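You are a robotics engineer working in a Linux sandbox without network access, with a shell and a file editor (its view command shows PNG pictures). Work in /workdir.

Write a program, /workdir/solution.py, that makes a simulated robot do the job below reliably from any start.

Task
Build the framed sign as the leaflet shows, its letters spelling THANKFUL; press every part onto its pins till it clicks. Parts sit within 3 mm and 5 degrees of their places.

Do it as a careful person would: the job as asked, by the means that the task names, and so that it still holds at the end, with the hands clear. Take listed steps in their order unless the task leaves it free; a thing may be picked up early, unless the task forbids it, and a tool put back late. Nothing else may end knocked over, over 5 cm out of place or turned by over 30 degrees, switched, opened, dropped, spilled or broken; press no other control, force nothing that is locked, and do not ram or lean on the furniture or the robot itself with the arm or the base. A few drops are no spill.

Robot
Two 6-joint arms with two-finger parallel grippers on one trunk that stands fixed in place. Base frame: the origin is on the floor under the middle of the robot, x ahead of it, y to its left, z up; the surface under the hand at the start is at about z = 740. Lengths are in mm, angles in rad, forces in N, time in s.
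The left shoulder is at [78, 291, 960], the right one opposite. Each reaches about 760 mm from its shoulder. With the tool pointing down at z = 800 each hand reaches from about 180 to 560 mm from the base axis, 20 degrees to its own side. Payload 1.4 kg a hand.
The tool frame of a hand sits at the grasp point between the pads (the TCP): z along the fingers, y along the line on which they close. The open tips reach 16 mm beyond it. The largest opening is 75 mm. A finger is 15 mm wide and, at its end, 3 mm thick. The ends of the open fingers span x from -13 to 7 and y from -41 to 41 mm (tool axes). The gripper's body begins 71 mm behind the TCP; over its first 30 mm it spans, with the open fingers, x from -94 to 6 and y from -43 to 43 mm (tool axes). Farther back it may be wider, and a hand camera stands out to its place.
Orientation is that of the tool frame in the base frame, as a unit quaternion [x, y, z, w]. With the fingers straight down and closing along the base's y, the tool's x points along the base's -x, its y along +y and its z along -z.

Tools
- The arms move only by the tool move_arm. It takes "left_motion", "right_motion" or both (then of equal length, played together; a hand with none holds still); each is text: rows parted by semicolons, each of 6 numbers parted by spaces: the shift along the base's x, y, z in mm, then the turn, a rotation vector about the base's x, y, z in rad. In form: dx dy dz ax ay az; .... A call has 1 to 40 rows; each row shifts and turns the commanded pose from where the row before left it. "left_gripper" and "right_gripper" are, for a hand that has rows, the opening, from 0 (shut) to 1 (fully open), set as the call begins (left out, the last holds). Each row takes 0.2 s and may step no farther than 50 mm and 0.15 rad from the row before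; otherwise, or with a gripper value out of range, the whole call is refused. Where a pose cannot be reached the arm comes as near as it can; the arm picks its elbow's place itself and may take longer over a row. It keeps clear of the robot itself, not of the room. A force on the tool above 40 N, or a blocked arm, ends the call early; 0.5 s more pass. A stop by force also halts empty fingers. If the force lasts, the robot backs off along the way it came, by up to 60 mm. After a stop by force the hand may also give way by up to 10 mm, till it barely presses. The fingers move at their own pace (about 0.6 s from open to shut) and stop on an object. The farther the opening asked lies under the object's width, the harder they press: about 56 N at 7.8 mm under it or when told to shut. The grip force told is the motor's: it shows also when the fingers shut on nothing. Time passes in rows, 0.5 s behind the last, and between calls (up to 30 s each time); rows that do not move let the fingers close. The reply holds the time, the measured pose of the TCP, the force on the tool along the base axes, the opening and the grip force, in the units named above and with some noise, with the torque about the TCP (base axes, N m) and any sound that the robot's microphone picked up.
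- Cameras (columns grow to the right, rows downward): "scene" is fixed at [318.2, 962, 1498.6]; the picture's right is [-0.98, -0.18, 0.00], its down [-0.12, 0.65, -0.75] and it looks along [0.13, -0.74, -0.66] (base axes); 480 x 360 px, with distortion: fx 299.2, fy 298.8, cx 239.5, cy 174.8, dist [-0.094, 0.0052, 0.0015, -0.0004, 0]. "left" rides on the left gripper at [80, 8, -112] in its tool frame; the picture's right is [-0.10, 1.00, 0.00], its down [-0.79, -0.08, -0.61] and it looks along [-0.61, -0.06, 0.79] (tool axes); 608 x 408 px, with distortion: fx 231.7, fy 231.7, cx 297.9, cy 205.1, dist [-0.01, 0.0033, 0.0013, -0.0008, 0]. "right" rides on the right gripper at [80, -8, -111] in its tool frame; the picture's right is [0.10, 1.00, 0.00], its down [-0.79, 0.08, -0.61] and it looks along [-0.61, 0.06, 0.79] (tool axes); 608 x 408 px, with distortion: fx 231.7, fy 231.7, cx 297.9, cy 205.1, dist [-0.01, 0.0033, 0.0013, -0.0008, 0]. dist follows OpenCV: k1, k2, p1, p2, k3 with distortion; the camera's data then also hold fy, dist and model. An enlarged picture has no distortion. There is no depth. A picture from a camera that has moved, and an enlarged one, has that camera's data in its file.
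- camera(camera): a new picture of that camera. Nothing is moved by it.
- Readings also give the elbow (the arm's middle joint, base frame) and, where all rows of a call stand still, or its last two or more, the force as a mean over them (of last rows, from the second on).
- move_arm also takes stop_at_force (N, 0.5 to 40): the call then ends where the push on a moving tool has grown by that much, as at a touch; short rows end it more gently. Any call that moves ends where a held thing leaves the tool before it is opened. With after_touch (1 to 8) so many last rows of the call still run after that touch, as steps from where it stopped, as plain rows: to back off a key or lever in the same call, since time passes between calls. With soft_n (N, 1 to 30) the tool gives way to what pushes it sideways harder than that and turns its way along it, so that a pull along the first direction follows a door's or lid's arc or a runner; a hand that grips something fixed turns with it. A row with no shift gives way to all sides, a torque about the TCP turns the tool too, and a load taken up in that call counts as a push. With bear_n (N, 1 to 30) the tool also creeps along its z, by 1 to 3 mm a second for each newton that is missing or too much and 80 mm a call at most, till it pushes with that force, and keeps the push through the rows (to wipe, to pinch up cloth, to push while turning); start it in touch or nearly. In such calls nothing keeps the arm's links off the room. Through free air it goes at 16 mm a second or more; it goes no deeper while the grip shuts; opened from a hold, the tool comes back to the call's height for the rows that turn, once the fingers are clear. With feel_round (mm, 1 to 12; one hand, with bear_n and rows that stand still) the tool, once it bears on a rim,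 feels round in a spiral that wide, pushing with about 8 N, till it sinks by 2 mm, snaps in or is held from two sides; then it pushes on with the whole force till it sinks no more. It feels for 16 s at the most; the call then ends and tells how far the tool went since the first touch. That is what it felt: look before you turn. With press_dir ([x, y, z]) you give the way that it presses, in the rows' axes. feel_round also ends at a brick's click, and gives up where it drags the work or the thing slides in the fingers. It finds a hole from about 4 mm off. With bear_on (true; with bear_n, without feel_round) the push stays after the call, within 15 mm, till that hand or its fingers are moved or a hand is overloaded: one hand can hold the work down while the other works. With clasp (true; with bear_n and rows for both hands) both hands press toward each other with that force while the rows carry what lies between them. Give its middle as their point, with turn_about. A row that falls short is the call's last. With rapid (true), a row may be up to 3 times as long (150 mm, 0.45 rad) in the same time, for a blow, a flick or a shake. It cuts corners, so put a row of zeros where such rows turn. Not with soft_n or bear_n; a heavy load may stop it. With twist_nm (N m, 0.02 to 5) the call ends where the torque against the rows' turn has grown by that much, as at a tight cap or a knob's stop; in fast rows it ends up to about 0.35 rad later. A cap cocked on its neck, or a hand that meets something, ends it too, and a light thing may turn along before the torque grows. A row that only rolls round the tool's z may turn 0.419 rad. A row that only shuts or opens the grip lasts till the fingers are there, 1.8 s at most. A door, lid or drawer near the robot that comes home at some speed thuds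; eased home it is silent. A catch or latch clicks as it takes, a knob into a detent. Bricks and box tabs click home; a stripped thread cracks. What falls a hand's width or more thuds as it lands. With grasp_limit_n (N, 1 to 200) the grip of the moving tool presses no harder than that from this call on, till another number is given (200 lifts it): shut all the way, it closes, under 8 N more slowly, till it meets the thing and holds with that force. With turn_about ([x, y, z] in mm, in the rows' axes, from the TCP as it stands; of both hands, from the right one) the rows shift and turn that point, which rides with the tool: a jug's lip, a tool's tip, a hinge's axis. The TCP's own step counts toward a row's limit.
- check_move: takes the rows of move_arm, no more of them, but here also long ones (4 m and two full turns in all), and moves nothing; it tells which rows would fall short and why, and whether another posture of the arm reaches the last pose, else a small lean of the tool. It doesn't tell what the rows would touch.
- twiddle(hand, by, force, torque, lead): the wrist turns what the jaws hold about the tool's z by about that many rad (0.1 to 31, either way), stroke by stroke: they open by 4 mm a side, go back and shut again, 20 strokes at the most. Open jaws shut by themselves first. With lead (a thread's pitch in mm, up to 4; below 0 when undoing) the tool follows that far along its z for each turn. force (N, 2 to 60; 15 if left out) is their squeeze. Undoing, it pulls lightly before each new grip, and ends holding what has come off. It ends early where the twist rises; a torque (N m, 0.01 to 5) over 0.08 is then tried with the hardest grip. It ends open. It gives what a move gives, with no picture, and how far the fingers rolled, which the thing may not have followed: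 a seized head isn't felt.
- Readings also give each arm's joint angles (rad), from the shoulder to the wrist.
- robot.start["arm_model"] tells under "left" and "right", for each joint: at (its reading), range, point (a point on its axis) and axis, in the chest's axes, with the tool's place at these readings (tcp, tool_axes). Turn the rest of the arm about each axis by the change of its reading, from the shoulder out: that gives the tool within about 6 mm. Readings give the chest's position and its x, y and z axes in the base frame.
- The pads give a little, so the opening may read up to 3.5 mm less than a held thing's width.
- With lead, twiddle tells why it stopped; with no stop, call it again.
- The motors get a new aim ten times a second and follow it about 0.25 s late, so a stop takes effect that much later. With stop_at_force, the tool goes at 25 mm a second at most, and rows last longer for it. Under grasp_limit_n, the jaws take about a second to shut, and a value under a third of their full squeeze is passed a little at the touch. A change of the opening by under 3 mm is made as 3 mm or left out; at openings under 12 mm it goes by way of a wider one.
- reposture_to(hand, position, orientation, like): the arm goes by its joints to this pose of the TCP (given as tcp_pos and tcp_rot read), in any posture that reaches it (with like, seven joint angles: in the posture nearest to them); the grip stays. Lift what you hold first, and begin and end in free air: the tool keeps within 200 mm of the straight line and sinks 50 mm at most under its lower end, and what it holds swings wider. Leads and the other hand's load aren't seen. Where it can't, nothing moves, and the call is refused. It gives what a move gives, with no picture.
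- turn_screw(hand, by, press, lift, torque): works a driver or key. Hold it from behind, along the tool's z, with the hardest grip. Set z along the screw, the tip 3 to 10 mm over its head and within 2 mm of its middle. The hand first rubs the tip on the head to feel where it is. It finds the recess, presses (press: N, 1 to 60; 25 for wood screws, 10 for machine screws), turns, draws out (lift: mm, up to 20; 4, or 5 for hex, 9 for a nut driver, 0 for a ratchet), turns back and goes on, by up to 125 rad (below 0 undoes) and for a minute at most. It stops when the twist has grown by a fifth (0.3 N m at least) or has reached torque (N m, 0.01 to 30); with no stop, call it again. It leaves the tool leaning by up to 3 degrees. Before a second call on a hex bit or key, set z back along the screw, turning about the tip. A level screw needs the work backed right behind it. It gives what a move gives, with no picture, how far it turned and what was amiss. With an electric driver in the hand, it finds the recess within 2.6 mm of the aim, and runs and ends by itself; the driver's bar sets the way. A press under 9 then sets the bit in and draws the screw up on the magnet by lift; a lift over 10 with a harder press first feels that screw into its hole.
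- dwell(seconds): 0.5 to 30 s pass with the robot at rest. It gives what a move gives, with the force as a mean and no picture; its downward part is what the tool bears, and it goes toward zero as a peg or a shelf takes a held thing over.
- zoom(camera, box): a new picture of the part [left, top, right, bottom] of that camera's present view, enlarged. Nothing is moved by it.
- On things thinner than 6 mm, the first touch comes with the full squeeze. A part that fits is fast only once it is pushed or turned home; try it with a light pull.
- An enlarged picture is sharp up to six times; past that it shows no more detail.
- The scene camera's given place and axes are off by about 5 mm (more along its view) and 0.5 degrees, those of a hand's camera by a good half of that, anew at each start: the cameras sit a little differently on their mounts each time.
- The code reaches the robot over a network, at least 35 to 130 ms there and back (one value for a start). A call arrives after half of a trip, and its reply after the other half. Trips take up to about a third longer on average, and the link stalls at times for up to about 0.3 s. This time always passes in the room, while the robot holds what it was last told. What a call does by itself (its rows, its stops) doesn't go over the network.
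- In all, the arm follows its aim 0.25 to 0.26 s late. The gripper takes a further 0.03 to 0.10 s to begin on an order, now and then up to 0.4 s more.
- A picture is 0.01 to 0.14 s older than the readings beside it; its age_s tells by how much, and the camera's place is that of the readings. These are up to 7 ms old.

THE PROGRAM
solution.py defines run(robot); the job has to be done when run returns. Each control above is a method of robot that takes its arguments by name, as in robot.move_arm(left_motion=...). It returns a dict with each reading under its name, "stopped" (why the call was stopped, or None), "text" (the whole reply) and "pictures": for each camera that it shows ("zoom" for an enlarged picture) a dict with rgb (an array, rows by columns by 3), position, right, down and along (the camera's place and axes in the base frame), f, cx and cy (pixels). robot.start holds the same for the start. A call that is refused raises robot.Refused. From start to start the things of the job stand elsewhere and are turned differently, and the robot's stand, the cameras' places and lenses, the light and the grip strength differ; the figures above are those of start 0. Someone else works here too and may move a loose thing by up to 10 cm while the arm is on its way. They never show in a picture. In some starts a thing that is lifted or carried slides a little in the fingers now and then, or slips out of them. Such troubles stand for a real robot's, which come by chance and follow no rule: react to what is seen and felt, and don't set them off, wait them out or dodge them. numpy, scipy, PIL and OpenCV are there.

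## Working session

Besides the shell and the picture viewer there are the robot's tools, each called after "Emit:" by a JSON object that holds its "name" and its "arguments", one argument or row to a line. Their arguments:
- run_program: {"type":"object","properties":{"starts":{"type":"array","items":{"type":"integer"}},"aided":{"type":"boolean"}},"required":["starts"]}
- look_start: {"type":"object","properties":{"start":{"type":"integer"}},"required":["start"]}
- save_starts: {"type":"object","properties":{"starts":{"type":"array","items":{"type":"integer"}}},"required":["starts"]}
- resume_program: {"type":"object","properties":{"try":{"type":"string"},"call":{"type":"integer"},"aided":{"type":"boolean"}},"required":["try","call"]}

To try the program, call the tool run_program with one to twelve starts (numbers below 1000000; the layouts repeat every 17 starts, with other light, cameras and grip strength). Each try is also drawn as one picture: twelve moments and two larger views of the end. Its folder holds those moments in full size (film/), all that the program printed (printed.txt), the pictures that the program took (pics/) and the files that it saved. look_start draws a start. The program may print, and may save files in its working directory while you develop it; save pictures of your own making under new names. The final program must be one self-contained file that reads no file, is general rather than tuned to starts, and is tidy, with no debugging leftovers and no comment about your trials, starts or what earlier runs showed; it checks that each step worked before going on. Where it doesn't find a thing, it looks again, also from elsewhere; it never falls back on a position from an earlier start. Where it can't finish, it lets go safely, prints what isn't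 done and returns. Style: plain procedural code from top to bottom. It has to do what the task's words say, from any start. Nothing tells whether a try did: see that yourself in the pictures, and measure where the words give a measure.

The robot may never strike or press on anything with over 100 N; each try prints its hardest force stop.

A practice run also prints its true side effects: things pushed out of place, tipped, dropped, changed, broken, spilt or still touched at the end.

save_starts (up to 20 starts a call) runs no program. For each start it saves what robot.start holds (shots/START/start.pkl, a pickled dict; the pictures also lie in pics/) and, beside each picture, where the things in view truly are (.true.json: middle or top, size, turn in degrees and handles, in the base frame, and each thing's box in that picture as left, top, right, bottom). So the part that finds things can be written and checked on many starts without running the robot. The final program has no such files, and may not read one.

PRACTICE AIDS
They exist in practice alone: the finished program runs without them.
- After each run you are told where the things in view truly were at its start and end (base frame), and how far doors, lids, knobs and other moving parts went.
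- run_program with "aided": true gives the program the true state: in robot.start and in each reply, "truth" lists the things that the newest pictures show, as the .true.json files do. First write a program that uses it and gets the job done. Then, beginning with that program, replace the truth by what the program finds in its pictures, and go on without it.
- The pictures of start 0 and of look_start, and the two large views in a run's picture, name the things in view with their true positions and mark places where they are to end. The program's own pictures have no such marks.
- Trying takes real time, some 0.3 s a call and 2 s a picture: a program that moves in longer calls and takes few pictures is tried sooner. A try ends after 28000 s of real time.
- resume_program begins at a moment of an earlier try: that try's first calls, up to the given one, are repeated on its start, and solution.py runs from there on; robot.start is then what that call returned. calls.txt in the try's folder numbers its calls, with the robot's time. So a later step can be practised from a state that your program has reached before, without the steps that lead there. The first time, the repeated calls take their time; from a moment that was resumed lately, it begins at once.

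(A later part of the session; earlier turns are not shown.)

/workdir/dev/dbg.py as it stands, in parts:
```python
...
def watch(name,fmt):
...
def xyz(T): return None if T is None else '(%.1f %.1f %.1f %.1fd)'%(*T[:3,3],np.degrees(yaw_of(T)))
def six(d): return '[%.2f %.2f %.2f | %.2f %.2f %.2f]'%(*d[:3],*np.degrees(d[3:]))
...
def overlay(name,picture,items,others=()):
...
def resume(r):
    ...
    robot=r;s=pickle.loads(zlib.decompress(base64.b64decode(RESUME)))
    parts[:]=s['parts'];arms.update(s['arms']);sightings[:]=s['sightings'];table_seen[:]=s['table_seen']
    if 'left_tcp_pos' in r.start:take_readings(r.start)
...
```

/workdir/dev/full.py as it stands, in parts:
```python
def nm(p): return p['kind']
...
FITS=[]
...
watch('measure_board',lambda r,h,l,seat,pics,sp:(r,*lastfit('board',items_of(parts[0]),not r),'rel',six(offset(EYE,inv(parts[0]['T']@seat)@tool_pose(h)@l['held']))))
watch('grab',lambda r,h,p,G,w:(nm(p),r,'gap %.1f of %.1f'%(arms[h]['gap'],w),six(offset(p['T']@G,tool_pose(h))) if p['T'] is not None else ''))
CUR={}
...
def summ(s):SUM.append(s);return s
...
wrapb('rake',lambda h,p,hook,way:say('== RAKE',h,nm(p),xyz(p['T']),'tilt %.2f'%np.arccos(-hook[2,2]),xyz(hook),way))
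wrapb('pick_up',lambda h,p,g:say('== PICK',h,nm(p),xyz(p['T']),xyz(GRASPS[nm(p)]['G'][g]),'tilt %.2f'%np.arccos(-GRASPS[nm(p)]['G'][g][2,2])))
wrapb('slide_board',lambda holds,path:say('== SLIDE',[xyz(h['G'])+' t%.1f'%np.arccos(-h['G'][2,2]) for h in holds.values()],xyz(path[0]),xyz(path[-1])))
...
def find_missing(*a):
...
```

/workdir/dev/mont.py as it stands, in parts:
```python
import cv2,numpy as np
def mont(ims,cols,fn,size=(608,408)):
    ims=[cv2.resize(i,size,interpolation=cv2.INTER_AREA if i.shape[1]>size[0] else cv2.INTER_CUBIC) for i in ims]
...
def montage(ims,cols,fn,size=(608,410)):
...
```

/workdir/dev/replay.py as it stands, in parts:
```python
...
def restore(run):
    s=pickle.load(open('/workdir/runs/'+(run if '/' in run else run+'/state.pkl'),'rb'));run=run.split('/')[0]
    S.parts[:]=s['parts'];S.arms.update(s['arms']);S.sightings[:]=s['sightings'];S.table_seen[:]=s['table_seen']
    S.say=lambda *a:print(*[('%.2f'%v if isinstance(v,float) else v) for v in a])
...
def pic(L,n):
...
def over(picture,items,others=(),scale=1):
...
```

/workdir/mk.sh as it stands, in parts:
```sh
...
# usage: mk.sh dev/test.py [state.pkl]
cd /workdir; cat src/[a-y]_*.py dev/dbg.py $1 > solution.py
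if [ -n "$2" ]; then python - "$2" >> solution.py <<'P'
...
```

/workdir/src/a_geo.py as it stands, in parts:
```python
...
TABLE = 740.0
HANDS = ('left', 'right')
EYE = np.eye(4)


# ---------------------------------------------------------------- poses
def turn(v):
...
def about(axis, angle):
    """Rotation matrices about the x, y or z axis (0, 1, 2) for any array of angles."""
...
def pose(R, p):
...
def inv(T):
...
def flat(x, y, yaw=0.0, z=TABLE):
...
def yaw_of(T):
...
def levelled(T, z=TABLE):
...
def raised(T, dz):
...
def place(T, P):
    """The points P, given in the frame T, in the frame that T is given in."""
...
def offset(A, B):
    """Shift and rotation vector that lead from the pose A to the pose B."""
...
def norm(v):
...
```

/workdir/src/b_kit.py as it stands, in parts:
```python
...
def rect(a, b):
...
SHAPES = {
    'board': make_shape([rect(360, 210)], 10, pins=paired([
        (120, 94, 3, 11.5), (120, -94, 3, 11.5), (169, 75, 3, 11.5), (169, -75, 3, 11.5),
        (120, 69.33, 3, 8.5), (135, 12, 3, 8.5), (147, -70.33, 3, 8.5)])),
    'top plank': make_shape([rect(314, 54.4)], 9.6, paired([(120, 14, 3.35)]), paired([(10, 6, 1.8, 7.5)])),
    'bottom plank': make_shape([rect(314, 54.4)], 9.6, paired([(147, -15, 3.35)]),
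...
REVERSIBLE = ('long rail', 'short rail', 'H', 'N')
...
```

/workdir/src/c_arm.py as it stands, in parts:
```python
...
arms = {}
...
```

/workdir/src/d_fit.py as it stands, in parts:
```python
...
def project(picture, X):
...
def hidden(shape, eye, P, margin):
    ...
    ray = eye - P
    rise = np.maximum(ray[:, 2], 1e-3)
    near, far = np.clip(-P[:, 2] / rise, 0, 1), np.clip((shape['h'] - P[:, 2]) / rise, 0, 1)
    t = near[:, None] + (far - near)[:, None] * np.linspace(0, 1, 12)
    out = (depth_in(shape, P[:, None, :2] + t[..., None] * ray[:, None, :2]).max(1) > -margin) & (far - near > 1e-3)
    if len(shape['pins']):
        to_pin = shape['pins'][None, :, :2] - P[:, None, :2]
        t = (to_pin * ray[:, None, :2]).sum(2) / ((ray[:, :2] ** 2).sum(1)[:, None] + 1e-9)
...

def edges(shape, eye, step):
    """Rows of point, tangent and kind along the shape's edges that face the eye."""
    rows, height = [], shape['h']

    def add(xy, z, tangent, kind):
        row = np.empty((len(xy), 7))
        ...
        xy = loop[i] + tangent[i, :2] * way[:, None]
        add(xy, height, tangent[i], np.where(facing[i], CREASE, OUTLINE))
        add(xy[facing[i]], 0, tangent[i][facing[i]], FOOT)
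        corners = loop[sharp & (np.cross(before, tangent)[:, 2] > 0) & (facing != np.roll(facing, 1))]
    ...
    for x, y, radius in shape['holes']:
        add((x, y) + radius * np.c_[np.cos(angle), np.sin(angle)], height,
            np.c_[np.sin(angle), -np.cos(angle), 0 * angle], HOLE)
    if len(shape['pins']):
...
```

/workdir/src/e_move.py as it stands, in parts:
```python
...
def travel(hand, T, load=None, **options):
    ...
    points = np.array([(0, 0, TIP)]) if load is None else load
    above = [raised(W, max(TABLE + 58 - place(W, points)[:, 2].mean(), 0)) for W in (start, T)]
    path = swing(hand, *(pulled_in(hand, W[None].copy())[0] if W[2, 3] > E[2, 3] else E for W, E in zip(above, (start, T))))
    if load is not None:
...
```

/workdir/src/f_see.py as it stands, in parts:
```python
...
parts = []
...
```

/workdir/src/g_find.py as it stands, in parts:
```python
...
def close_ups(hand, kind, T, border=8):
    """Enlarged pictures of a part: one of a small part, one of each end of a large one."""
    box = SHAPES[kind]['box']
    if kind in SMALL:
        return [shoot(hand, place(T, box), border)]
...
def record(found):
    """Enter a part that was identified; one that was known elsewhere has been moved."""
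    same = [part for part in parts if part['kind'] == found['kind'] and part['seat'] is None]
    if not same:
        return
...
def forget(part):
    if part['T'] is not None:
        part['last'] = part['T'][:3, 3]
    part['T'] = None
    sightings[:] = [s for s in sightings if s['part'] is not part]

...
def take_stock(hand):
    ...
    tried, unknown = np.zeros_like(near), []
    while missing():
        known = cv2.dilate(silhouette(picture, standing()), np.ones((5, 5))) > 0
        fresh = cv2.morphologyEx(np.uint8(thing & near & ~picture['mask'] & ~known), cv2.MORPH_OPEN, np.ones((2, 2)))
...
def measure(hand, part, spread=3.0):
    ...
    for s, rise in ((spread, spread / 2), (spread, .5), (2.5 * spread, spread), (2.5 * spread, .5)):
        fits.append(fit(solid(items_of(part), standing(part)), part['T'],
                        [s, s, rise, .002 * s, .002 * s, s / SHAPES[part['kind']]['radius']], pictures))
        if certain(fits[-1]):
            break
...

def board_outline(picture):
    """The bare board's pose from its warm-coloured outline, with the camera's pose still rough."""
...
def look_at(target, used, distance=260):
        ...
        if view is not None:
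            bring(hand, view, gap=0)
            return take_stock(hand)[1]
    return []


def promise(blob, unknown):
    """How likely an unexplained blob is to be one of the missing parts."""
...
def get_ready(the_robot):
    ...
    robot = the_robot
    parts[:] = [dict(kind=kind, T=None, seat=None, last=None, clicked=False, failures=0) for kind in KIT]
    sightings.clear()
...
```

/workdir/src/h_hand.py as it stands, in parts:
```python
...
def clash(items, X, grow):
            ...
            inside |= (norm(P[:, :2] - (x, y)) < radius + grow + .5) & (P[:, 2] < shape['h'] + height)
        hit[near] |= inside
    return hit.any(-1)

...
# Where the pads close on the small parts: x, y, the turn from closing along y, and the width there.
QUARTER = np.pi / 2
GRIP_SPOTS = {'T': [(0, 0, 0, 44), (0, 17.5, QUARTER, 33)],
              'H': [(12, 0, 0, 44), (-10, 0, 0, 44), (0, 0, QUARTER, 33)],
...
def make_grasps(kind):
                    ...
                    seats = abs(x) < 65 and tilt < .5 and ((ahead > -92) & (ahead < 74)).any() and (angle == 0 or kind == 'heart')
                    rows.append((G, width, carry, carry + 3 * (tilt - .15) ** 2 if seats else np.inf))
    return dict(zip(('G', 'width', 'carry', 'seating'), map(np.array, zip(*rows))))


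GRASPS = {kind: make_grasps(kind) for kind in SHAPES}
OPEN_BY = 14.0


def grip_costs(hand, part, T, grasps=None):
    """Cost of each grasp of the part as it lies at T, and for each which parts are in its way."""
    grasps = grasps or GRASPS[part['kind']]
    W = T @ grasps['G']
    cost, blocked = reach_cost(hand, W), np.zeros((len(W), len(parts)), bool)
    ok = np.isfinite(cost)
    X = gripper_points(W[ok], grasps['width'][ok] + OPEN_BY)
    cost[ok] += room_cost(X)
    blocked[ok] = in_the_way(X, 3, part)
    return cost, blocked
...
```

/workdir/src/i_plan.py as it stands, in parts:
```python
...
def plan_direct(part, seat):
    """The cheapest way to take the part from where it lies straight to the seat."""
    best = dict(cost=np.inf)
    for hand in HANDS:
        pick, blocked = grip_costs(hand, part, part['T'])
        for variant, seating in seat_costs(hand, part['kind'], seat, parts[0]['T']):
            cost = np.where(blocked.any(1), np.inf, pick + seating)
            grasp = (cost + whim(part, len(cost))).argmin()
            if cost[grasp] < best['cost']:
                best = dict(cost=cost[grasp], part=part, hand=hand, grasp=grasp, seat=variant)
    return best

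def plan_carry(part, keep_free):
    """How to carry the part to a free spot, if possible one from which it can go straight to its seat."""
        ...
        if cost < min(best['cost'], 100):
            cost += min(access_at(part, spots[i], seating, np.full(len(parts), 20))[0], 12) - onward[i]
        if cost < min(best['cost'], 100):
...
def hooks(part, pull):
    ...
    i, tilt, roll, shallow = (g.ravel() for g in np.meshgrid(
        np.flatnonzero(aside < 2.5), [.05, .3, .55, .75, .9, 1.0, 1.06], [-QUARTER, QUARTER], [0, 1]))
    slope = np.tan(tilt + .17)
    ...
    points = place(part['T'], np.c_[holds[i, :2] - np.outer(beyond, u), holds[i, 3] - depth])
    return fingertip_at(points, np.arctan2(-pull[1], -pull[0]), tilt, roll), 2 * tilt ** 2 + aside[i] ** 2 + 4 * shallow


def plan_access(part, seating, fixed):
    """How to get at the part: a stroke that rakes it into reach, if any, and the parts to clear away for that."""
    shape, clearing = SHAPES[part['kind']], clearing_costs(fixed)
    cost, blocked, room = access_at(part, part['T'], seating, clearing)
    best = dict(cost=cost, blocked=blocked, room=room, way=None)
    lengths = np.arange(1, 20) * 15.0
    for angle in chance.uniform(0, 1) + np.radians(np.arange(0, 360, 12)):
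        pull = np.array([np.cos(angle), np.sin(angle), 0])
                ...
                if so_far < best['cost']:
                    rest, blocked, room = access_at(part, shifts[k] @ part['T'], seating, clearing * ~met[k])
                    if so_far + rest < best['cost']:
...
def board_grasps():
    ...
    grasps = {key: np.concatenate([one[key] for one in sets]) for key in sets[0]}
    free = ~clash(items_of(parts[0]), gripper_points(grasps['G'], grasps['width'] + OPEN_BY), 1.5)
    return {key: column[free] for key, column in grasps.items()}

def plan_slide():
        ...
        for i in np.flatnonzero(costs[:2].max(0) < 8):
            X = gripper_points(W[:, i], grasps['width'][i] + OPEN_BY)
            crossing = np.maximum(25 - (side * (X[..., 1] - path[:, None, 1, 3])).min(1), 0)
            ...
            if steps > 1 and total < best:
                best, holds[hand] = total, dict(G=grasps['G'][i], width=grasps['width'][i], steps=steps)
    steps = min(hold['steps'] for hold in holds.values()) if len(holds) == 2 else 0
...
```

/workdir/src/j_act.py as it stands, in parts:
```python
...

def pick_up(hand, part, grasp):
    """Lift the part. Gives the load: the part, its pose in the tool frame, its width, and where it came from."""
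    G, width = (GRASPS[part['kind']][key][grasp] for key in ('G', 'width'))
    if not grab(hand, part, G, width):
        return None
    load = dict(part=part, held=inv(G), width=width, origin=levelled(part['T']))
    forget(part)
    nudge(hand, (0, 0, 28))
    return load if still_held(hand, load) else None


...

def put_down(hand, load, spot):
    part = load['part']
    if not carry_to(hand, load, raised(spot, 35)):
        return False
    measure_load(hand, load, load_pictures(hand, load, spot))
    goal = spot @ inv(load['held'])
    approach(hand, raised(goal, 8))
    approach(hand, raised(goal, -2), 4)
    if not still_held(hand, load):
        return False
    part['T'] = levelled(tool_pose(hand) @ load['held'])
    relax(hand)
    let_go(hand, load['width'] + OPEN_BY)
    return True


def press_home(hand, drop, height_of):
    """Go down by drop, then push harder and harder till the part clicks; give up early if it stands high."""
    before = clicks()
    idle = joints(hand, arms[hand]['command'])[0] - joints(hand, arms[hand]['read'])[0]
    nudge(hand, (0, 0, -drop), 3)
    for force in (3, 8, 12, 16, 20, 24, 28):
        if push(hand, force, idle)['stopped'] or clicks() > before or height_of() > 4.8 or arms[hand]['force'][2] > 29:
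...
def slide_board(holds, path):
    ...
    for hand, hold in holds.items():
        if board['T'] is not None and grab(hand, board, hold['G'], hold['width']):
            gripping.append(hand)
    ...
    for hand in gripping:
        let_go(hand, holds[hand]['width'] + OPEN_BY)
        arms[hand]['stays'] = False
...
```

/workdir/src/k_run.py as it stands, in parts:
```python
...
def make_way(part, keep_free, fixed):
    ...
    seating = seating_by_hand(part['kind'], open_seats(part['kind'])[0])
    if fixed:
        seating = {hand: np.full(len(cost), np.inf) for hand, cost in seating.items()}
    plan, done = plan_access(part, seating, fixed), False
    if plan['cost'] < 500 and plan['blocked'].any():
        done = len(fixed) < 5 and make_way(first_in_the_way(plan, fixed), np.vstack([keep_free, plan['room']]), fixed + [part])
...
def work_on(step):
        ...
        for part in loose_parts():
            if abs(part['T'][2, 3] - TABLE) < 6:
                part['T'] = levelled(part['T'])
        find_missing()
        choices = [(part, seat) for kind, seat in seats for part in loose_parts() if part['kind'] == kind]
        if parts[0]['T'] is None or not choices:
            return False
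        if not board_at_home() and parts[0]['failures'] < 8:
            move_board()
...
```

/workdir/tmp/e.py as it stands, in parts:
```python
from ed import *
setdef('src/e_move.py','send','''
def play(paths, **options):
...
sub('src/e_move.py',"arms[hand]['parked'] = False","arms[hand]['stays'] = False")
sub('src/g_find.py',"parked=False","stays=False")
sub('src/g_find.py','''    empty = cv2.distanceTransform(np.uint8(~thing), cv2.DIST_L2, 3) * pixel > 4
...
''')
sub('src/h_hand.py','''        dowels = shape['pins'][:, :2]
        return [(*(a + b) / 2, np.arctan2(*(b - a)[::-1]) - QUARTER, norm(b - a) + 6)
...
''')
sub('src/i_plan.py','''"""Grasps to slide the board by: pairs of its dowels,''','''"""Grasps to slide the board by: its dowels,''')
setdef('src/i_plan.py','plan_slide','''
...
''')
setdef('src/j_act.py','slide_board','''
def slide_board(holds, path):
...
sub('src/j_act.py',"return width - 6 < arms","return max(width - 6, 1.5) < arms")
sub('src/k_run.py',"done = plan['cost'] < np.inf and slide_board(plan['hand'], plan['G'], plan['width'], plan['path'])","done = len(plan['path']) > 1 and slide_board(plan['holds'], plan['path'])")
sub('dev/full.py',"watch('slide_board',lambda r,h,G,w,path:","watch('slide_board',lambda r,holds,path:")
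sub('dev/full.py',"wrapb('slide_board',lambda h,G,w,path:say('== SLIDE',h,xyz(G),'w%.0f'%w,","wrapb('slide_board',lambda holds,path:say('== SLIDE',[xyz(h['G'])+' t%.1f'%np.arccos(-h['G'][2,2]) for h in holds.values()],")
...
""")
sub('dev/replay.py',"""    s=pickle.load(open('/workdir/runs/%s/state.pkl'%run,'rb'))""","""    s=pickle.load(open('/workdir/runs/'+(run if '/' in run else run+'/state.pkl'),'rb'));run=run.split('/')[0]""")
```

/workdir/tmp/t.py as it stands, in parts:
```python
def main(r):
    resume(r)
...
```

```bash
cd /workdir && for r in 5 9 8 7 14; do grep -o "snap" runs/023_start$r/trace.txt | wc -l; done; grep -h "heard" runs/0[12]*/trace.txt | sed -E 's/.*heard: //; s/ \|.*//' | sort | uniq -c; cd tmp && cat > p1.py <<'E'
from ed import *
# shapes seen from any side
sub('src/d_fit.py',"""    rise = np.maximum(ray[:, 2], 1e-3)
    near, far = np.clip(-P[:, 2] / rise, 0, 1), np.clip((shape['h'] - P[:, 2]) / rise, 0, 1)
    t = near[:, None] + (far - near)[:, None] * np.linspace(0, 1, 12)
""","""    rise = np.where(np.abs(ray[:, 2]) < 1e-3, 1e-3, ray[:, 2])
    near, far = np.sort(np.clip(np.array([-P[:, 2], shape['h'] - P[:, 2]]) / rise, 0, 1), 0)
    t = near[:, None] + np.minimum(far - near, 70 / norm(ray))[:, None] * np.linspace(0, 1, 12)
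""")
sub('src/d_fit.py',"    if len(shape['pins']):\n        to_pin","    if len(shape['pins']) and eye[2] > shape['top']:\n        to_pin")
sub('src/d_fit.py',"    rows, height = [], shape['h']\n","    rows, height = [], shape['h']\n    top, foot = (height, 0) if eye[2] > height / 2 else (0, height)\n")
sub('src/d_fit.py',"add(xy, height, tangent[i], np","add(xy, top, tangent[i], np")
sub('src/d_fit.py',"add(xy[facing[i]], 0, tangent","add(xy[facing[i]], foot, tangent")
sub('src/d_fit.py',"np.sin(angle)], height,\n","np.sin(angle)], top,\n")
sub('src/d_fit.py',"    if len(shape['pins']):\n        pins =","    if len(shape['pins']) and top:\n        pins =")
sub('src/h_hand.py',"        hit[near] |= inside\n","        hit[near] |= inside & (P[:, 2] > -max(grow, 0) - 2)\n")

sub('src/g_find.py','''def board_outline(picture):''','''def faces_of(kind):
    """Points on the part's top and underside."""
    cloud = SHAPES[kind]['cloud'] * (1, 1, 0)
    return np.vstack([cloud, cloud + (0, 0, SHAPES[kind]['h'])])


def let_fall(kind, T, eye):
    """The pose slid along the line of sight till the part rests on the table or on what is known to stand there."""
    lifts = np.arange(40) * 1.5
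    for _ in range(2):
        X = place(T, faces_of(kind))
        sunk = X[:, 2].min() - TABLE
        stuck = clash(standing(), X + np.outer(lifts - sunk, (0, 0, 1))[:, None], -1.5)
        ray = eye - X.mean(0)
        T = pose(np.eye(3), ray / ray[2] * (lifts[stuck].max(initial=0) - sunk)) @ T
    return T


def any_turns(kind, yaw):
    """The ways in which a part that fell, turned by yaw, may lie."""
    if kind in LARGE:
        rolls = (0, .3, -.3, .7, -.7, QUARTER) if kind in REVERSIBLE else (0, .17, -.17, .4, -.4)
        a, pitch, roll = (g.ravel() for g in np.meshgrid(yaw + np.arange(-20, 21) * .035, (0, .08, -.08, .17, -.17), rolls))
        return about(2, a) @ about(1, pitch) @ about(0, roll)
    leans = [(0, 0)] + [(lean, 2 * np.pi * (i + .5) / count) for lean, count in ((.3, 6), (.62, 10), (1, 12), (1.45, 12))
                        for i in range(count)]
    return np.array([about(2, way) @ about(1, lean) @ about(2, a) @ about(0, flip) for lean, way in leans
                     for flip in (0, np.pi) for a in np.arange(0, 2 * np.pi, .16 if lean < .7 else .26)])


def lying_guesses(picture, kind, centre, yaw):
    """Poses round the centre at which the part's edges, turned any way, lie on edges that nothing known explains."""
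    shape, plane = SHAPES[kind], flat(*centre[:2], 0, TABLE + 15)
    step = 1.4 if kind in SMALL else 2.2
    span, rim = int(105 / step), int((1.25 * shape['radius'] + 25) / step)
    grid = np.stack(np.meshgrid(*[np.arange(-span - rim, span + rim + 1) * step] * 2, 0), -1)[:, :, 0]
    X = place(plane, grid.reshape(-1, 3))
    uv = np.float32(project(picture, X)[0].reshape(*grid.shape[:2], 2))
    view = cv2.remap(np.sqrt(cv2.GaussianBlur(picture['pixels'], (0, 0), .8)), uv, None, cv2.INTER_LINEAR)
    dx, dy = (cv2.Sobel(view, -1, *order) / 4 for order in ((1, 0), (0, 1)))
    doubled = ((dx + 1j * dy) ** 2).mean(2) * in_view(picture, X).reshape(grid.shape[:2])
    strength = np.maximum(np.sqrt(np.abs(doubled)) - .15, 0)
    across = np.array([strength / (strength + .5) * np.maximum(np.cos(np.angle(doubled) - a), 0) ** 2
                       for a in np.arange(8) * np.pi / 4], np.float32)

    def cells(S):
        a, b = (on_plane(picture, project(picture, S[:, :3] + s * S[:, 3:6])[0], plane) / step for s in (0, .1))
        way = np.round(np.arctan2(*(b - a).T[::-1]) * 8 / np.pi + 4).astype(int) % 8
        return np.c_[way, np.round(a[:, ::-1]).astype(int)]

    for way, row, column in cells(solid(standing())(EYE, picture, 2)) + (0, span + rim, span + rim):
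        if min(row, column) > 1:
            across[np.arange(way - 1, way + 2) % 8, row - 1:row + 2, column - 1:column + 2] = 0
    across = np.array([cv2.blur(cv2.dilate(layer, np.ones((3, 3))), (3, 3)) for layer in across]) - .3
    eye, middle, matches = picture['T'][:3, 3], np.r_[shape['centre'], shape['h'] / 2], []
    for R in any_turns(kind, yaw):
        T = pose(R, plane[:3, 3] - R @ middle)
        local = place(inv(T), eye)
        S = edges(shape, local, 4 if kind in SMALL else 9)
        S = S[(S[:, 6] < FOOT) & ~hidden(shape, local, S[:, :3], -.35)]
        votes = sum(across[way, rim + row:rim + row + 2 * span + 1, rim + column:rim + column + 2 * span + 1]
                    for way, row, column in cells(np.c_[place(T, S[:, :3]), S[:, 3:6] @ R.T]))
        _, quality, _, at = cv2.minMaxLoc(votes)
        matches.append((quality, pose(np.eye(3), np.r_[np.subtract(at, span) * step, 0]) @ T))
    guesses = []
    for _, T in sorted(matches, key=lambda match: -match[0])[:400]:
        if len(guesses) < 14 and all(norm(offset(T, U) * (1, 1, 0, 18, 18, shape['radius'])) > 10 for U in guesses):
            guesses.append(T)
    return [let_fall(kind, T, eye) for T in guesses]


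def hunt(hand, part, centre):
    """Look round the centre for a part that fell, however it lies and whatever it lies on."""
    kind, shape = part['kind'], SHAPES[part['kind']]
    model, tip = solid([(kind, EYE)], standing()), 3 / shape['radius']
    reach = 100 + shape['radius']
    picture = shoot(hand, np.array([(*(centre[:2] + xy), TABLE + 15) for xy in rect(1.7 * reach, 1.7 * reach)]))

    def refine(guesses, pictures, spread):
        fits = [fit(model, T, spread * np.array([3, 3, 3, .13, .13, tip]) if kind in SMALL else
                    spread * np.array([4, 4, 4, *(.03 + .12 * np.abs(T[:2, 0])), tip]), pictures, place(T, shape['box']).mean(0))
                for T in guesses]
        fits = [f for f in fits if f['good'] > 30 and not clash(standing(), place(f['T'], faces_of(kind)) + (0, 0, 6), -4)]
        return sorted(fits, key=lambda f: -merit(f) - .04 * f['T'][2, 2])

    fits = refine(lying_guesses(picture, kind, centre, part['last yaw']), [picture], 1)[:4]
    if fits:
        fits = refine([f['T'] for f in fits], close_ups(hand, kind, fits[0]['T'], 12), .4)
    if fits and fits[0]['score'] > .7 and (convincing(fits[0]) or abs(fits[0]['T'][2, 2]) < .6):
        T = fits[0]['T']
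        part['askew'] = np.abs(place(T, shape['box'][:4] * .8)[:, 2] - TABLE).max() > 5
        part.update(T=T if part['askew'] else levelled(T), fell=False)


def board_outline(picture):''')
sub('src/g_find.py',"""        part['last'] = part['T'][:3, 3]
    part['T'] = None
""","""        part.update({'last': part['T'][:3, 3], 'last yaw': yaw_of(part['T']), 'fell': part['askew']})
    part.update(T=None, askew=False)
""")
sub('src/g_find.py',"""    same = [part for part in parts if part['kind'] == found['kind'] and part['seat'] is None]
""","""    same = [part for part in parts if part['kind'] == found['kind'] and part['seat'] is None and not part['fell']
            and (part['T'] is None or not any(other['fell'] for other in parts))]
""")
sub('src/g_find.py',"    while missing():\n        known","    while any(not part['fell'] for part in missing()):\n        known") if 0 else 0
sub('src/g_find.py',"""            bring(hand, view, gap=0)
            return take_stock(hand)[1]
""","""            bring(hand, view, gap=0)
            for part in missing():
                if part['fell']:
                    hunt(hand, part, target)
            return take_stock(hand)[1]
""")
sub('src/g_find.py',"clicked=False, failures=0)","fell=False, askew=False, clicked=False, failures=0)")
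sub('src/g_find.py',"""        fits.append(fit(solid(items_of(part), standing(part)), part['T'],
                        [s, s, rise, .002 * s, .002 * s, s / SHAPES[part['kind']]['radius']], pictures))
""","""        spin = s / SHAPES[part['kind']]['radius']
        lean = max(spin / 2, .03) if part['askew'] else .002 * s
        fits.append(fit(solid(items_of(part), standing(part)), part['T'], [s, s, rise, lean, lean, spin], pictures))
""")
sub('src/g_find.py',"""    box = SHAPES[kind]['box']
    if kind in SMALL:""","""    box = SHAPES[kind]['box']
    if kind in SMALL:""")
sub('src/h_hand.py',"QUARTER = np.pi / 2\n","")
sub('src/a_geo.py',"EYE = np.eye(4)\n","EYE = np.eye(4)\nQUARTER = np.pi / 2\n")

# grasps
sub('src/h_hand.py',"""                    rows.append((G, width, carry, carry + 3 * (tilt - .15) ** 2 if seats else np.inf))
    return dict(zip(('G', 'width', 'carry', 'seating'), map(np.array, zip(*rows))))


GRASPS = {kind: make_grasps(kind) for kind in SHAPES}
OPEN_BY = 14.0
""","""                    rows.append((G, width, width + OPEN_BY, carry, carry + 3 * (tilt - .15) ** 2 if seats else np.inf, EYE))
    return dict(zip(GRASP_KEYS, map(np.array, zip(*rows))))


OPEN_BY = 14.0
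GRASP_KEYS = ('G', 'width', 'opening', 'carry', 'seating', 'release')
GRASPS = {kind: make_grasps(kind) for kind in SHAPES}


def gentlest_release(kind, G, width):
    \"\"\"The pose, as upright and low as the gripper allows, from which the held part settles right side up; and its cost.\"\"\"
    axis = np.cross(G[:3, 2], (0, 0, -1))
    angle = np.arange(0, 1.5, .1)
    T = pose(turn(np.outer(angle, axis / (norm(axis) + 1e-9))), np.zeros(3))
    lowest = place(T, faces_of(kind))[..., 2].min(1)
    lift = np.maximum(-lowest, 1.5 - gripper_points(T @ G, np.full(len(T), width + 6))[..., 2].min(1))
    topples = .55 if kind.endswith('rail') else 1.1
    cost = 2 * angle ** 2 + (lift + lowest) / 15 + 30 * np.maximum(angle - topples, 0) + 50 * ((T @ G)[:, 2, 2] > -.3)
    return raised(T, lift)[cost.argmin()], cost.min()


def grasps_of(part):
    \"\"\"The usual grasps; for a part that lies askew, grasps from above by any pair of its sides or by its faces.\"\"\"
    kind, shape, T, rows = part['kind'], SHAPES[part['kind']], part['T'], []
    if not part['askew']:
        return GRASPS[kind]
    holds = [((x, y), about(2, angle)[:, 1], width) for x, y, angle, width in grip_spots(kind)]
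    inner = np.argwhere(shape['depth'][::20, ::20] > 3)[:, ::-1] * 5 + shape['low'] - 12
    holds += [(xy, (0, 0, 1), shape['h']) for xy in ([hold[0] for hold in holds] if kind in LARGE else inner[::3])]
    for xy, axis, width in holds:
        for y in (T[:3, :3] @ axis, -T[:3, :3] @ axis):
            z = (0, 0, -1) + y[2] * y
            for tilt, depth in product((-.35, 0, .3, .55, .8), (11, 13.5, 16)) if abs(y[2]) < .72 else ():
                R = np.c_[np.cross(y, z) / norm(z), y, z / norm(z)] @ about(1, -tilt)
                G = inv(T) @ pose(R, place(T, (*xy, shape['h'] / 2)) - R @ (4 * tilt - 1, 0, depth))
                release, cost = gentlest_release(kind, G, width)
                cost += tilt ** 2 + 3 * y[2] ** 2 + ((depth - 10) / 5) ** 2 + (norm(xy - shape['centre']) / 60) ** 2
                rows += [(G, width, width + more, cost + 20 / more, np.inf, release) for more in (OPEN_BY, 7)
                         if not clash([(kind, EYE)], gripper_points(G, width + more), 1)]
    return dict(zip(GRASP_KEYS, map(np.array, zip(*rows)))) if rows else GRASPS[kind]
""")
sub('src/a_geo.py',"import cv2\n","from itertools import product\n\nimport cv2\n")
sub('src/h_hand.py','''def grip_costs(hand, part, T, grasps=None):
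    """Cost of each grasp of the part as it lies at T, and for each which parts are in its way."""
    grasps = grasps or GRASPS[part['kind']]
''','''def one_of(grasps, i):
    return {key: column[i] for key, column in grasps.items()}


def grip_costs(hand, part, T, grasps):
    """Cost of each grasp of the part as it lies at T, and for each which parts are in its way."""
''')
sub('src/h_hand.py',"gripper_points(W[ok], grasps['width'][ok] + OPEN_BY)\n    cost[ok] += room_cost(X)\n    blocked[ok] = in_the_way(X, 3, part)","gripper_points(W[ok], grasps['opening'][ok])\n    cost[ok] += room_cost(X)\n    blocked[ok] = in_the_way(X, 1.5 if part['askew'] else 3, part)")
sub('src/i_plan.py',"""        pick, blocked = grip_costs(hand, part, part['T'])
        for variant""","""        pick, blocked = grip_costs(hand, part, part['T'], grasps)
        for variant""")
sub('src/i_plan.py',"""    best = dict(cost=np.inf)
    for hand in HANDS:
        pick, blocked = grip_costs(hand, part, part['T'], grasps)
        for variant""","""    best, grasps = dict(cost=np.inf), GRASPS[part['kind']]
    for hand in HANDS:
        pick, blocked = grip_costs(hand, part, part['T'], grasps)
        for variant""")
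sub('src/i_plan.py',"""            grasp = (cost + whim(part, len(cost))).argmin()
            if cost[grasp] < best['cost']:
                best = dict(cost=cost[grasp], part=part, hand=hand, grasp=grasp, seat=variant)""","""            i = (cost + whim(part, len(cost))).argmin()
            if cost[i] < best['cost']:
                best = dict(cost=cost[i], part=part, hand=hand, grasp=one_of(grasps, i), seat=variant)""")
setdef('src/i_plan.py','plan_carry','''
def plan_carry(part, grasps, keep_free):
    """How to carry the part to a free spot, if possible one from which it can go straight to its seat."""
    kind, options = part['kind'], []
    shape, seating = SHAPES[kind], seating_by_hand(kind, open_seats(kind)[0])
    spots = flat(*chance.uniform((200, -680, -np.pi), (580, 680, np.pi), (2500 if kind in SMALL else 6000, 3)).T)
    spots = spots[over_table(place(spots, shape['box'][:4] * 1.15)).all(1) & (place(spots, shape['box'])[..., 0].min(1) > 180)]
    spots = spots[~in_the_way(place(spots, shape['cloud']), 11, part).any(1)]
    apart = 45 if part['askew'] else 18
    room = np.stack([place(spots, shape['cloud'][::2] + (x, y, 0)) for x, y in rect(1.4 * apart, 1.4 * apart)], 1)
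    spot_cost = in_the_way(room, 11, part).sum((1, 2)) * .7 + ~over_table(room).all((1, 2)) * 2 * part['askew'] \\
        + norm(spots[:, :2, 3] - part['T'][:2, 3]) / 250 + np.array([max(distance_to_shoulder(T) - 360, 0) / 50 for T in spots])
    onward = np.full(len(spots), 12.0)
    for hand, cost in seating.items():
        useful = np.argsort(cost)[:16]
        onward = np.minimum(onward, (reach_cost(hand, spots[:, None] @ GRASPS[kind]['G'][useful]) + cost[useful]).min(1))
    setting = grasps['release'] @ grasps['G']
    for hand in HANDS:
        pick, blocked = grip_costs(hand, part, part['T'], grasps)
        pick = np.where(blocked.any(1), np.inf, pick + grasps['carry'] + whim(part, len(pick)))
        useful = np.argsort(pick)[:16]
        cost = reach_cost(hand, spots[:, None] @ setting[useful]) + pick[useful]
        options += [(c.min() + spot_cost[i] + onward[i], hand, useful[c.argmin()], i) for i, c in enumerate(cost)
                    if np.isfinite(c.min())]
    best = dict(cost=np.inf)
    for cost, hand, j, i in sorted(options):
        if cost > best['cost']:
            break
        if clash([(kind, spots[i])], keep_free, 11):
            continue
        X = gripper_points(spots[i] @ setting[j], grasps['width'][j] + 6)
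        cost += room_cost(X) + 1e3 * in_the_way(X, 8, part).any()
        if cost < min(best['cost'], 100):
            cost += min(access_at(part, spots[i], GRASPS[kind], seating, np.full(len(parts), 20))[0], 12) - onward[i]
        if cost < min(best['cost'], 100):
            best = dict(cost=cost, hand=hand, grasp=one_of(grasps, j), spot=spots[i] @ grasps['release'][j])
    return best
''')
setdef('src/i_plan.py','access_at','''
def access_at(part, T, grasps, seating, clearing):
    """Cost of picking the part up if it lay at T, the parts in the way of that, and the room that the gripper needs."""
    best = np.inf, np.zeros(len(parts), bool), np.empty((0, 3))
    for hand in HANDS:
        if norm(T[:2, 3] - BASE[hand][:2]) < 700 + SHAPES[part['kind']]['radius']:
            cost, blocked = grip_costs(hand, part, T, grasps)
            cost = cost + blocked @ clearing + np.minimum(seating[hand], grasps['carry'] + 4)
            i = cost.argmin()
            if cost[i] < best[0]:
                best = cost[i], blocked[i], gripper_points(T @ grasps['G'][i], grasps['opening'][i])
    return best
''')
sub('src/i_plan.py',"def plan_access(part, seating, fixed):","def plan_access(part, grasps, seating, fixed):")
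sub('src/i_plan.py',"access_at(part, part['T'], seating, clearing)","access_at(part, part['T'], grasps, seating, clearing)")
sub('src/i_plan.py',"access_at(part, shifts[k] @ part['T'], seating, clearing * ~met[k])","access_at(part, shifts[k] @ part['T'], grasps, seating, clearing * ~met[k])")
sub('src/i_plan.py',"    lengths = np.arange(1, 20) * 15.0\n","    if part['askew']:\n        return best\n    lengths = np.arange(1, 20) * 15.0\n")
sub('src/i_plan.py',"np.flatnonzero(aside < 2.5)","np.flatnonzero(aside < 2.5 + 3 * min(part['failures'], 3))")
sub('src/i_plan.py',"2 * tilt ** 2 + aside[i] ** 2 + 4 * shallow","2 * tilt ** 2 + np.minimum(aside[i] ** 2, 6 + aside[i]) + 4 * shallow")
sub('src/i_plan.py',"""gripper_points(grasps['G'], grasps['width'] + OPEN_BY), 1.5)
    return {key: column[free] for key, column in grasps.items()}""","""gripper_points(grasps['G'], grasps['opening']), 1.5)
    return one_of(grasps, free)""")
sub('src/i_plan.py',"gripper_points(W[:, i], grasps['width'][i] + OPEN_BY)","gripper_points(W[:, i], grasps['opening'][i])")
sub('src/i_plan.py',"dict(G=grasps['G'][i], width=grasps['width'][i], steps=steps)","dict(one_of(grasps, i), steps=steps)")

# acting
setdef('src/j_act.py','let_go','''
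def way_out(T):
    """The most upward direction in which the pads slide off what lies between them."""
    up = (0, 0, 1) - T[2, 1] * T[:3, 1]
    return up / norm(up)


def backed_off(T, distance):
    return pose(np.eye(3), distance * way_out(T)) @ T


def let_go(hand, gap):
    set_gap(hand, gap)
    nudge(hand, 38 * way_out(arms[hand]['read']))
''')
setdef('src/j_act.py','grab','''
def grab(hand, part, grasp):
    """Shut the fingers on the part; false if it was not where it should be or was missed."""
    planned, G = part['T'], grasp['G']
    bring(hand, hover(hand, backed_off(planned @ G, 25), 20), gap=grasp['opening'])
    take_stock(hand)
    if not locate(hand, part, 5):
        return False
    if norm(offset(planned, part['T']) * (1, 1, 0, 0, 0, 60)) > 9:
        cost, blocked = grip_costs(hand, part, part['T'], one_of(grasp, None))
        if cost[0] > DIRECT_LIMIT or blocked.any():
            return False
    approach(hand, backed_off(part['T'] @ G, 21))
    if not locate(hand, part, 1.5):
        nudge(hand, (0, 0, 25))
        return False
    goal = part['T'] @ G
    approach(hand, backed_off(goal, 6), 8)
    for _ in range(3):
        approach(hand, goal, 4)
        miss = offset(tool_pose(hand), goal)
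        if norm(miss[:2]) < 2 and -1.6 < miss[2] < .8:
            break
    if abs(miss[2]) < 3.5:
        set_gap(hand, 0)
    if holding(hand, grasp['width']):
        return True
    let_go(hand, grasp['opening'])
    forget(part)
    return False
''')
setdef('src/j_act.py','pick_up','''
def pick_up(hand, part, grasp):
    """Lift the part. Gives the load: the part, its pose in the tool frame, its width, and where it came from."""
    if not grab(hand, part, grasp):
        return None
    load = dict(part=part, held=inv(grasp['G']), width=grasp['width'], origin=levelled(part['T']))
    forget(part)
    nudge(hand, (0, 0, 28))
    return load if still_held(hand, load) else None
''')
setdef('src/j_act.py','still_held','''
def note_fall(part, T):
    part.update({'last': T[:3, 3], 'last yaw': yaw_of(T), 'fell': True})


def still_held(hand, load):
    """Whether the fingers still hold the load; if not, it is to be looked for below them."""
    if holding(hand, load['width']):
        return True
    note_fall(load['part'], tool_pose(hand) @ load['held'])
    let_go(hand, load['width'] + 6)
    return False
''')
setdef('src/j_act.py','put_down','''
def put_down(hand, load, spot):
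    """Set the held part down at the spot; where that leans, the part settles by itself and is to be looked for."""
    part, upright = load['part'], spot[2, 2] > .999 and spot[2, 3] < TABLE + 3
    if not carry_to(hand, load, raised(spot, 35)):
        return False
    if upright:
        measure_load(hand, load, load_pictures(hand, load, spot))
    goal = spot @ inv(load['held'])
    approach(hand, raised(goal, 8))
    approach(hand, raised(goal, -2 * upright), 4)
    if not still_held(hand, load):
        return False
    T = tool_pose(hand) @ load['held']
    if upright:
        part.update(T=levelled(T), fell=False)
    else:
        note_fall(part, T)
    relax(hand)
    let_go(hand, load['width'] + 6)
    return True
''')
sub('src/j_act.py',"grab(hand, board, hold['G'], hold['width'])","grab(hand, board, hold)")
sub('src/j_act.py',"let_go(hand, holds[hand]['width'] + OPEN_BY)","let_go(hand, holds[hand]['opening'])")
sub('src/e_move.py',"""    above = [raised(W, max(TABLE + 58 - place(W, points)[:, 2].mean(), 0)) for W in (start, T)]
""","""    above = [raised(W, max(TABLE + 58 - place(W, points)[:, 2].mean(), TABLE + 45 - place(W, BODY_CLOUD)[:, 2].min(), 0))
             for W in (start, T)]
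""")
sub('src/k_run.py',"""    if fixed:
        seating = {hand: np.full(len(cost), np.inf) for hand, cost in seating.items()}
    plan, done = plan_access(part, seating, fixed), False
""","""    if fixed or part['askew']:
        seating = dict.fromkeys(HANDS, np.inf)
    grasps = grasps_of(part)
    plan, done = plan_access(part, grasps, seating, fixed), False
""")
sub('src/k_run.py',"plan_carry(part, keep_free)","plan_carry(part, grasps, keep_free)")
sub('src/k_run.py',"""            if abs(part['T'][2, 3] - TABLE) < 6:
                part['T'] = levelled(part['T'])
        find_missing()
""","""            if not part['askew']:
                part['T'] = levelled(part['T'])
        find_missing()
""")
sub('src/k_run.py',"""        if not board_at_home() and""","""        askew = [part for part in loose_parts() if part['askew']]
        if askew:
            make_way(askew[0], board_room(), [])
            continue
        if not board_at_home() and""")
sub('dev/full.py',"lambda r,h,p,G,w:(nm(p),r,'gap %.1f of %.1f'%(arms[h]['gap'],w),six(offset(p['T']@G,","lambda r,h,p,g:(nm(p),r,'gap %.1f of %.1f'%(arms[h]['gap'],g['width']),six(offset(p['T']@g['G'],")
sub('dev/full.py',"xyz(GRASPS[nm(p)]['G'][g]),'tilt %.2f'%np.arccos(-GRASPS[nm(p)]['G'][g][2,2])))","xyz(g['G']),'tilt %.2f'%np.arccos(-g['G'][2,2]),'up %.2f release %.2f z%.0f open %.0f'%(np.arccos(min(p['T'][2,2],1)),np.arccos(min(g['release'][2,2],1)),g['release'][2,3],g['opening']-g['width']) if p['askew'] else ''))")
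sub('dev/full.py',"def main(r):","""def hunted(r,h,p,c):
    f,g,pics=FITS[-1]
    overlay('hunt',pics[0],[(nm(p),p['T'] if p['T'] is not None else f['T'])],standing(p))
    if p['T'] is not None and p['askew']:summ('askew%.0f'%np.degrees(np.arccos(min(p['T'][2,2],1))))
    return nm(p),xyz(p['T']),p['askew'],'up %.2f'%np.arccos(min(p['T'][2,2],1)) if p['T'] is not None else '',[('%.2f'%f['score'],'%.2f'%f['marks'],'%.1f'%np.arccos(min(f['T'][2,2],1))) for f,_,_ in FITS[-4:]]
watch('hunt',hunted)
def main(r):""")
sub('dev/dbg.py',"    parts[:]=s['parts'];arms","    for p in s['parts']:p.setdefault('fell',False);p.setdefault('askew',False);p.setdefault('last yaw',0)\n    parts[:]=s['parts'];arms")
sub('dev/replay.py',"    S.parts[:]=s['parts']","    for p in s['parts']:p.setdefault('fell',False);p.setdefault('askew',False);p.setdefault('last yaw',0)\n    S.parts[:]=s['parts']")
E
python p1.py && cd .. && (cat dev/full.py; echo "LIMITS[:]=[1300,3000]") > tmp/t.py && ./mk.sh tmp/t.py && cat > tmp/d.py <<'E'
import sys,glob,time;sys.path.insert(0,'dev')
from replay import *
from mont import montage
L=restore('023_start0');part=[p for p in S.parts if p['kind']=='long rail' and p['seat'] is None][0];part['last yaw']=np.radians(-150)
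ims=[]
for n in (390,394,398):
    while L[n][0]!='zoom':n+=1
    P=pic(L,n);t=time.time();G=S.lying_guesses(P,'long rail',part['last'],part['last yaw']);print(n,time.time()-t,part['last'],[S.xyz(T)+'%.1f'%np.arccos(T[2,2]) for T in G[:5]])
    ims.append(over(P,[('long rail',G[0])]))
montage(ims,2,'tmp/m.png',(608,410))
E
python tmp/d.py
```

```text
18
18
18
18
17
      1 pop
    117 snap
390 1.6983909606933594 [521.18 255.41 798.03] ['(491.7 265.2 777.3 -160.0d)1.6', '(524.8 277.6 777.0 -158.0d)1.6', '(532.2 279.1 763.3 -160.0d)1.6', '(481.3 260.0 763.4 -158.0d)1.6', '(514.1 314.3 766.6 -158.0d)0.2']
394 1.5709340572357178 [521.18 255.41 798.03] ['(541.9 288.0 777.3 -160.0d)1.6', '(522.3 323.2 766.6 -162.0d)0.2', '(526.1 317.2 769.7 -162.0d)0.3', '(521.2 321.6 752.5 -160.0d)0.1', '(525.2 315.7 755.8 -160.0d)0.3']
398 1.5817279815673828 [521.18 255.41 798.03] ['(550.6 286.8 777.3 -160.0d)1.6', '(611.2 308.5 764.9 -160.0d)1.6', '(593.4 303.1 777.0 -158.0d)1.6', '(544.5 281.1 763.4 -158.0d)1.6', '(529.7 321.5 766.6 -162.0d)0.2']
```

```bash
cd /workdir; wc -l src/*.py dev/*.py; cat mk.sh; ls runs | tail -20
```

```text
    94 src/a_geo.py
   107 src/b_kit.py
    72 src/c_arm.py
   198 src/d_fit.py
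   166 src/e_move.py
   175 src/f_see.py
   502 src/g_find.py
   178 src/h_hand.py
   206 src/i_plan.py
   314 src/j_act.py
    81 src/k_run.py
    62 dev/dbg.py
    18 dev/e1.py
    30 dev/e2.py
    10 dev/e3.py
    59 dev/full.py
    15 dev/ins.py
    85 dev/k0.py
    17 dev/lay.py
    27 dev/m0.py
    35 dev/m1.py
    46 dev/mock.py
    10 dev/mont.py
    42 dev/replay.py
    10 dev/show.py
    23 dev/stiff.py
    36 dev/t1.py
    10 dev/t2.py
    37 dev/t3.py
    14 dev/t4.py
    89 dev/t5.py
    17 dev/t6.py
   148 dev/v0.py
  2933 total
#!/bin/bash
# usage: mk.sh dev/test.py [state.pkl]
cd /workdir; cat src/[a-y]_*.py dev/dbg.py $1 > solution.py
if [ -n "$2" ]; then python - "$2" >> solution.py <<'P'
import sys,base64,zlib
print('RESUME=%r'%base64.b64encode(zlib.compress(open(sys.argv[1],'rb').read())))
P
else echo 'RESUME=None' >> solution.py; fi
python -c "import solution"
020_start13
020_start14
020_start4
020_start5
020_start8
020_start9
021_start0
021_start14
021_start5
021_start7
021_start8
021_start9
022_start8
023_start0
023_start14
023_start5
023_start7
023_start8
023_start9
024_start0
```

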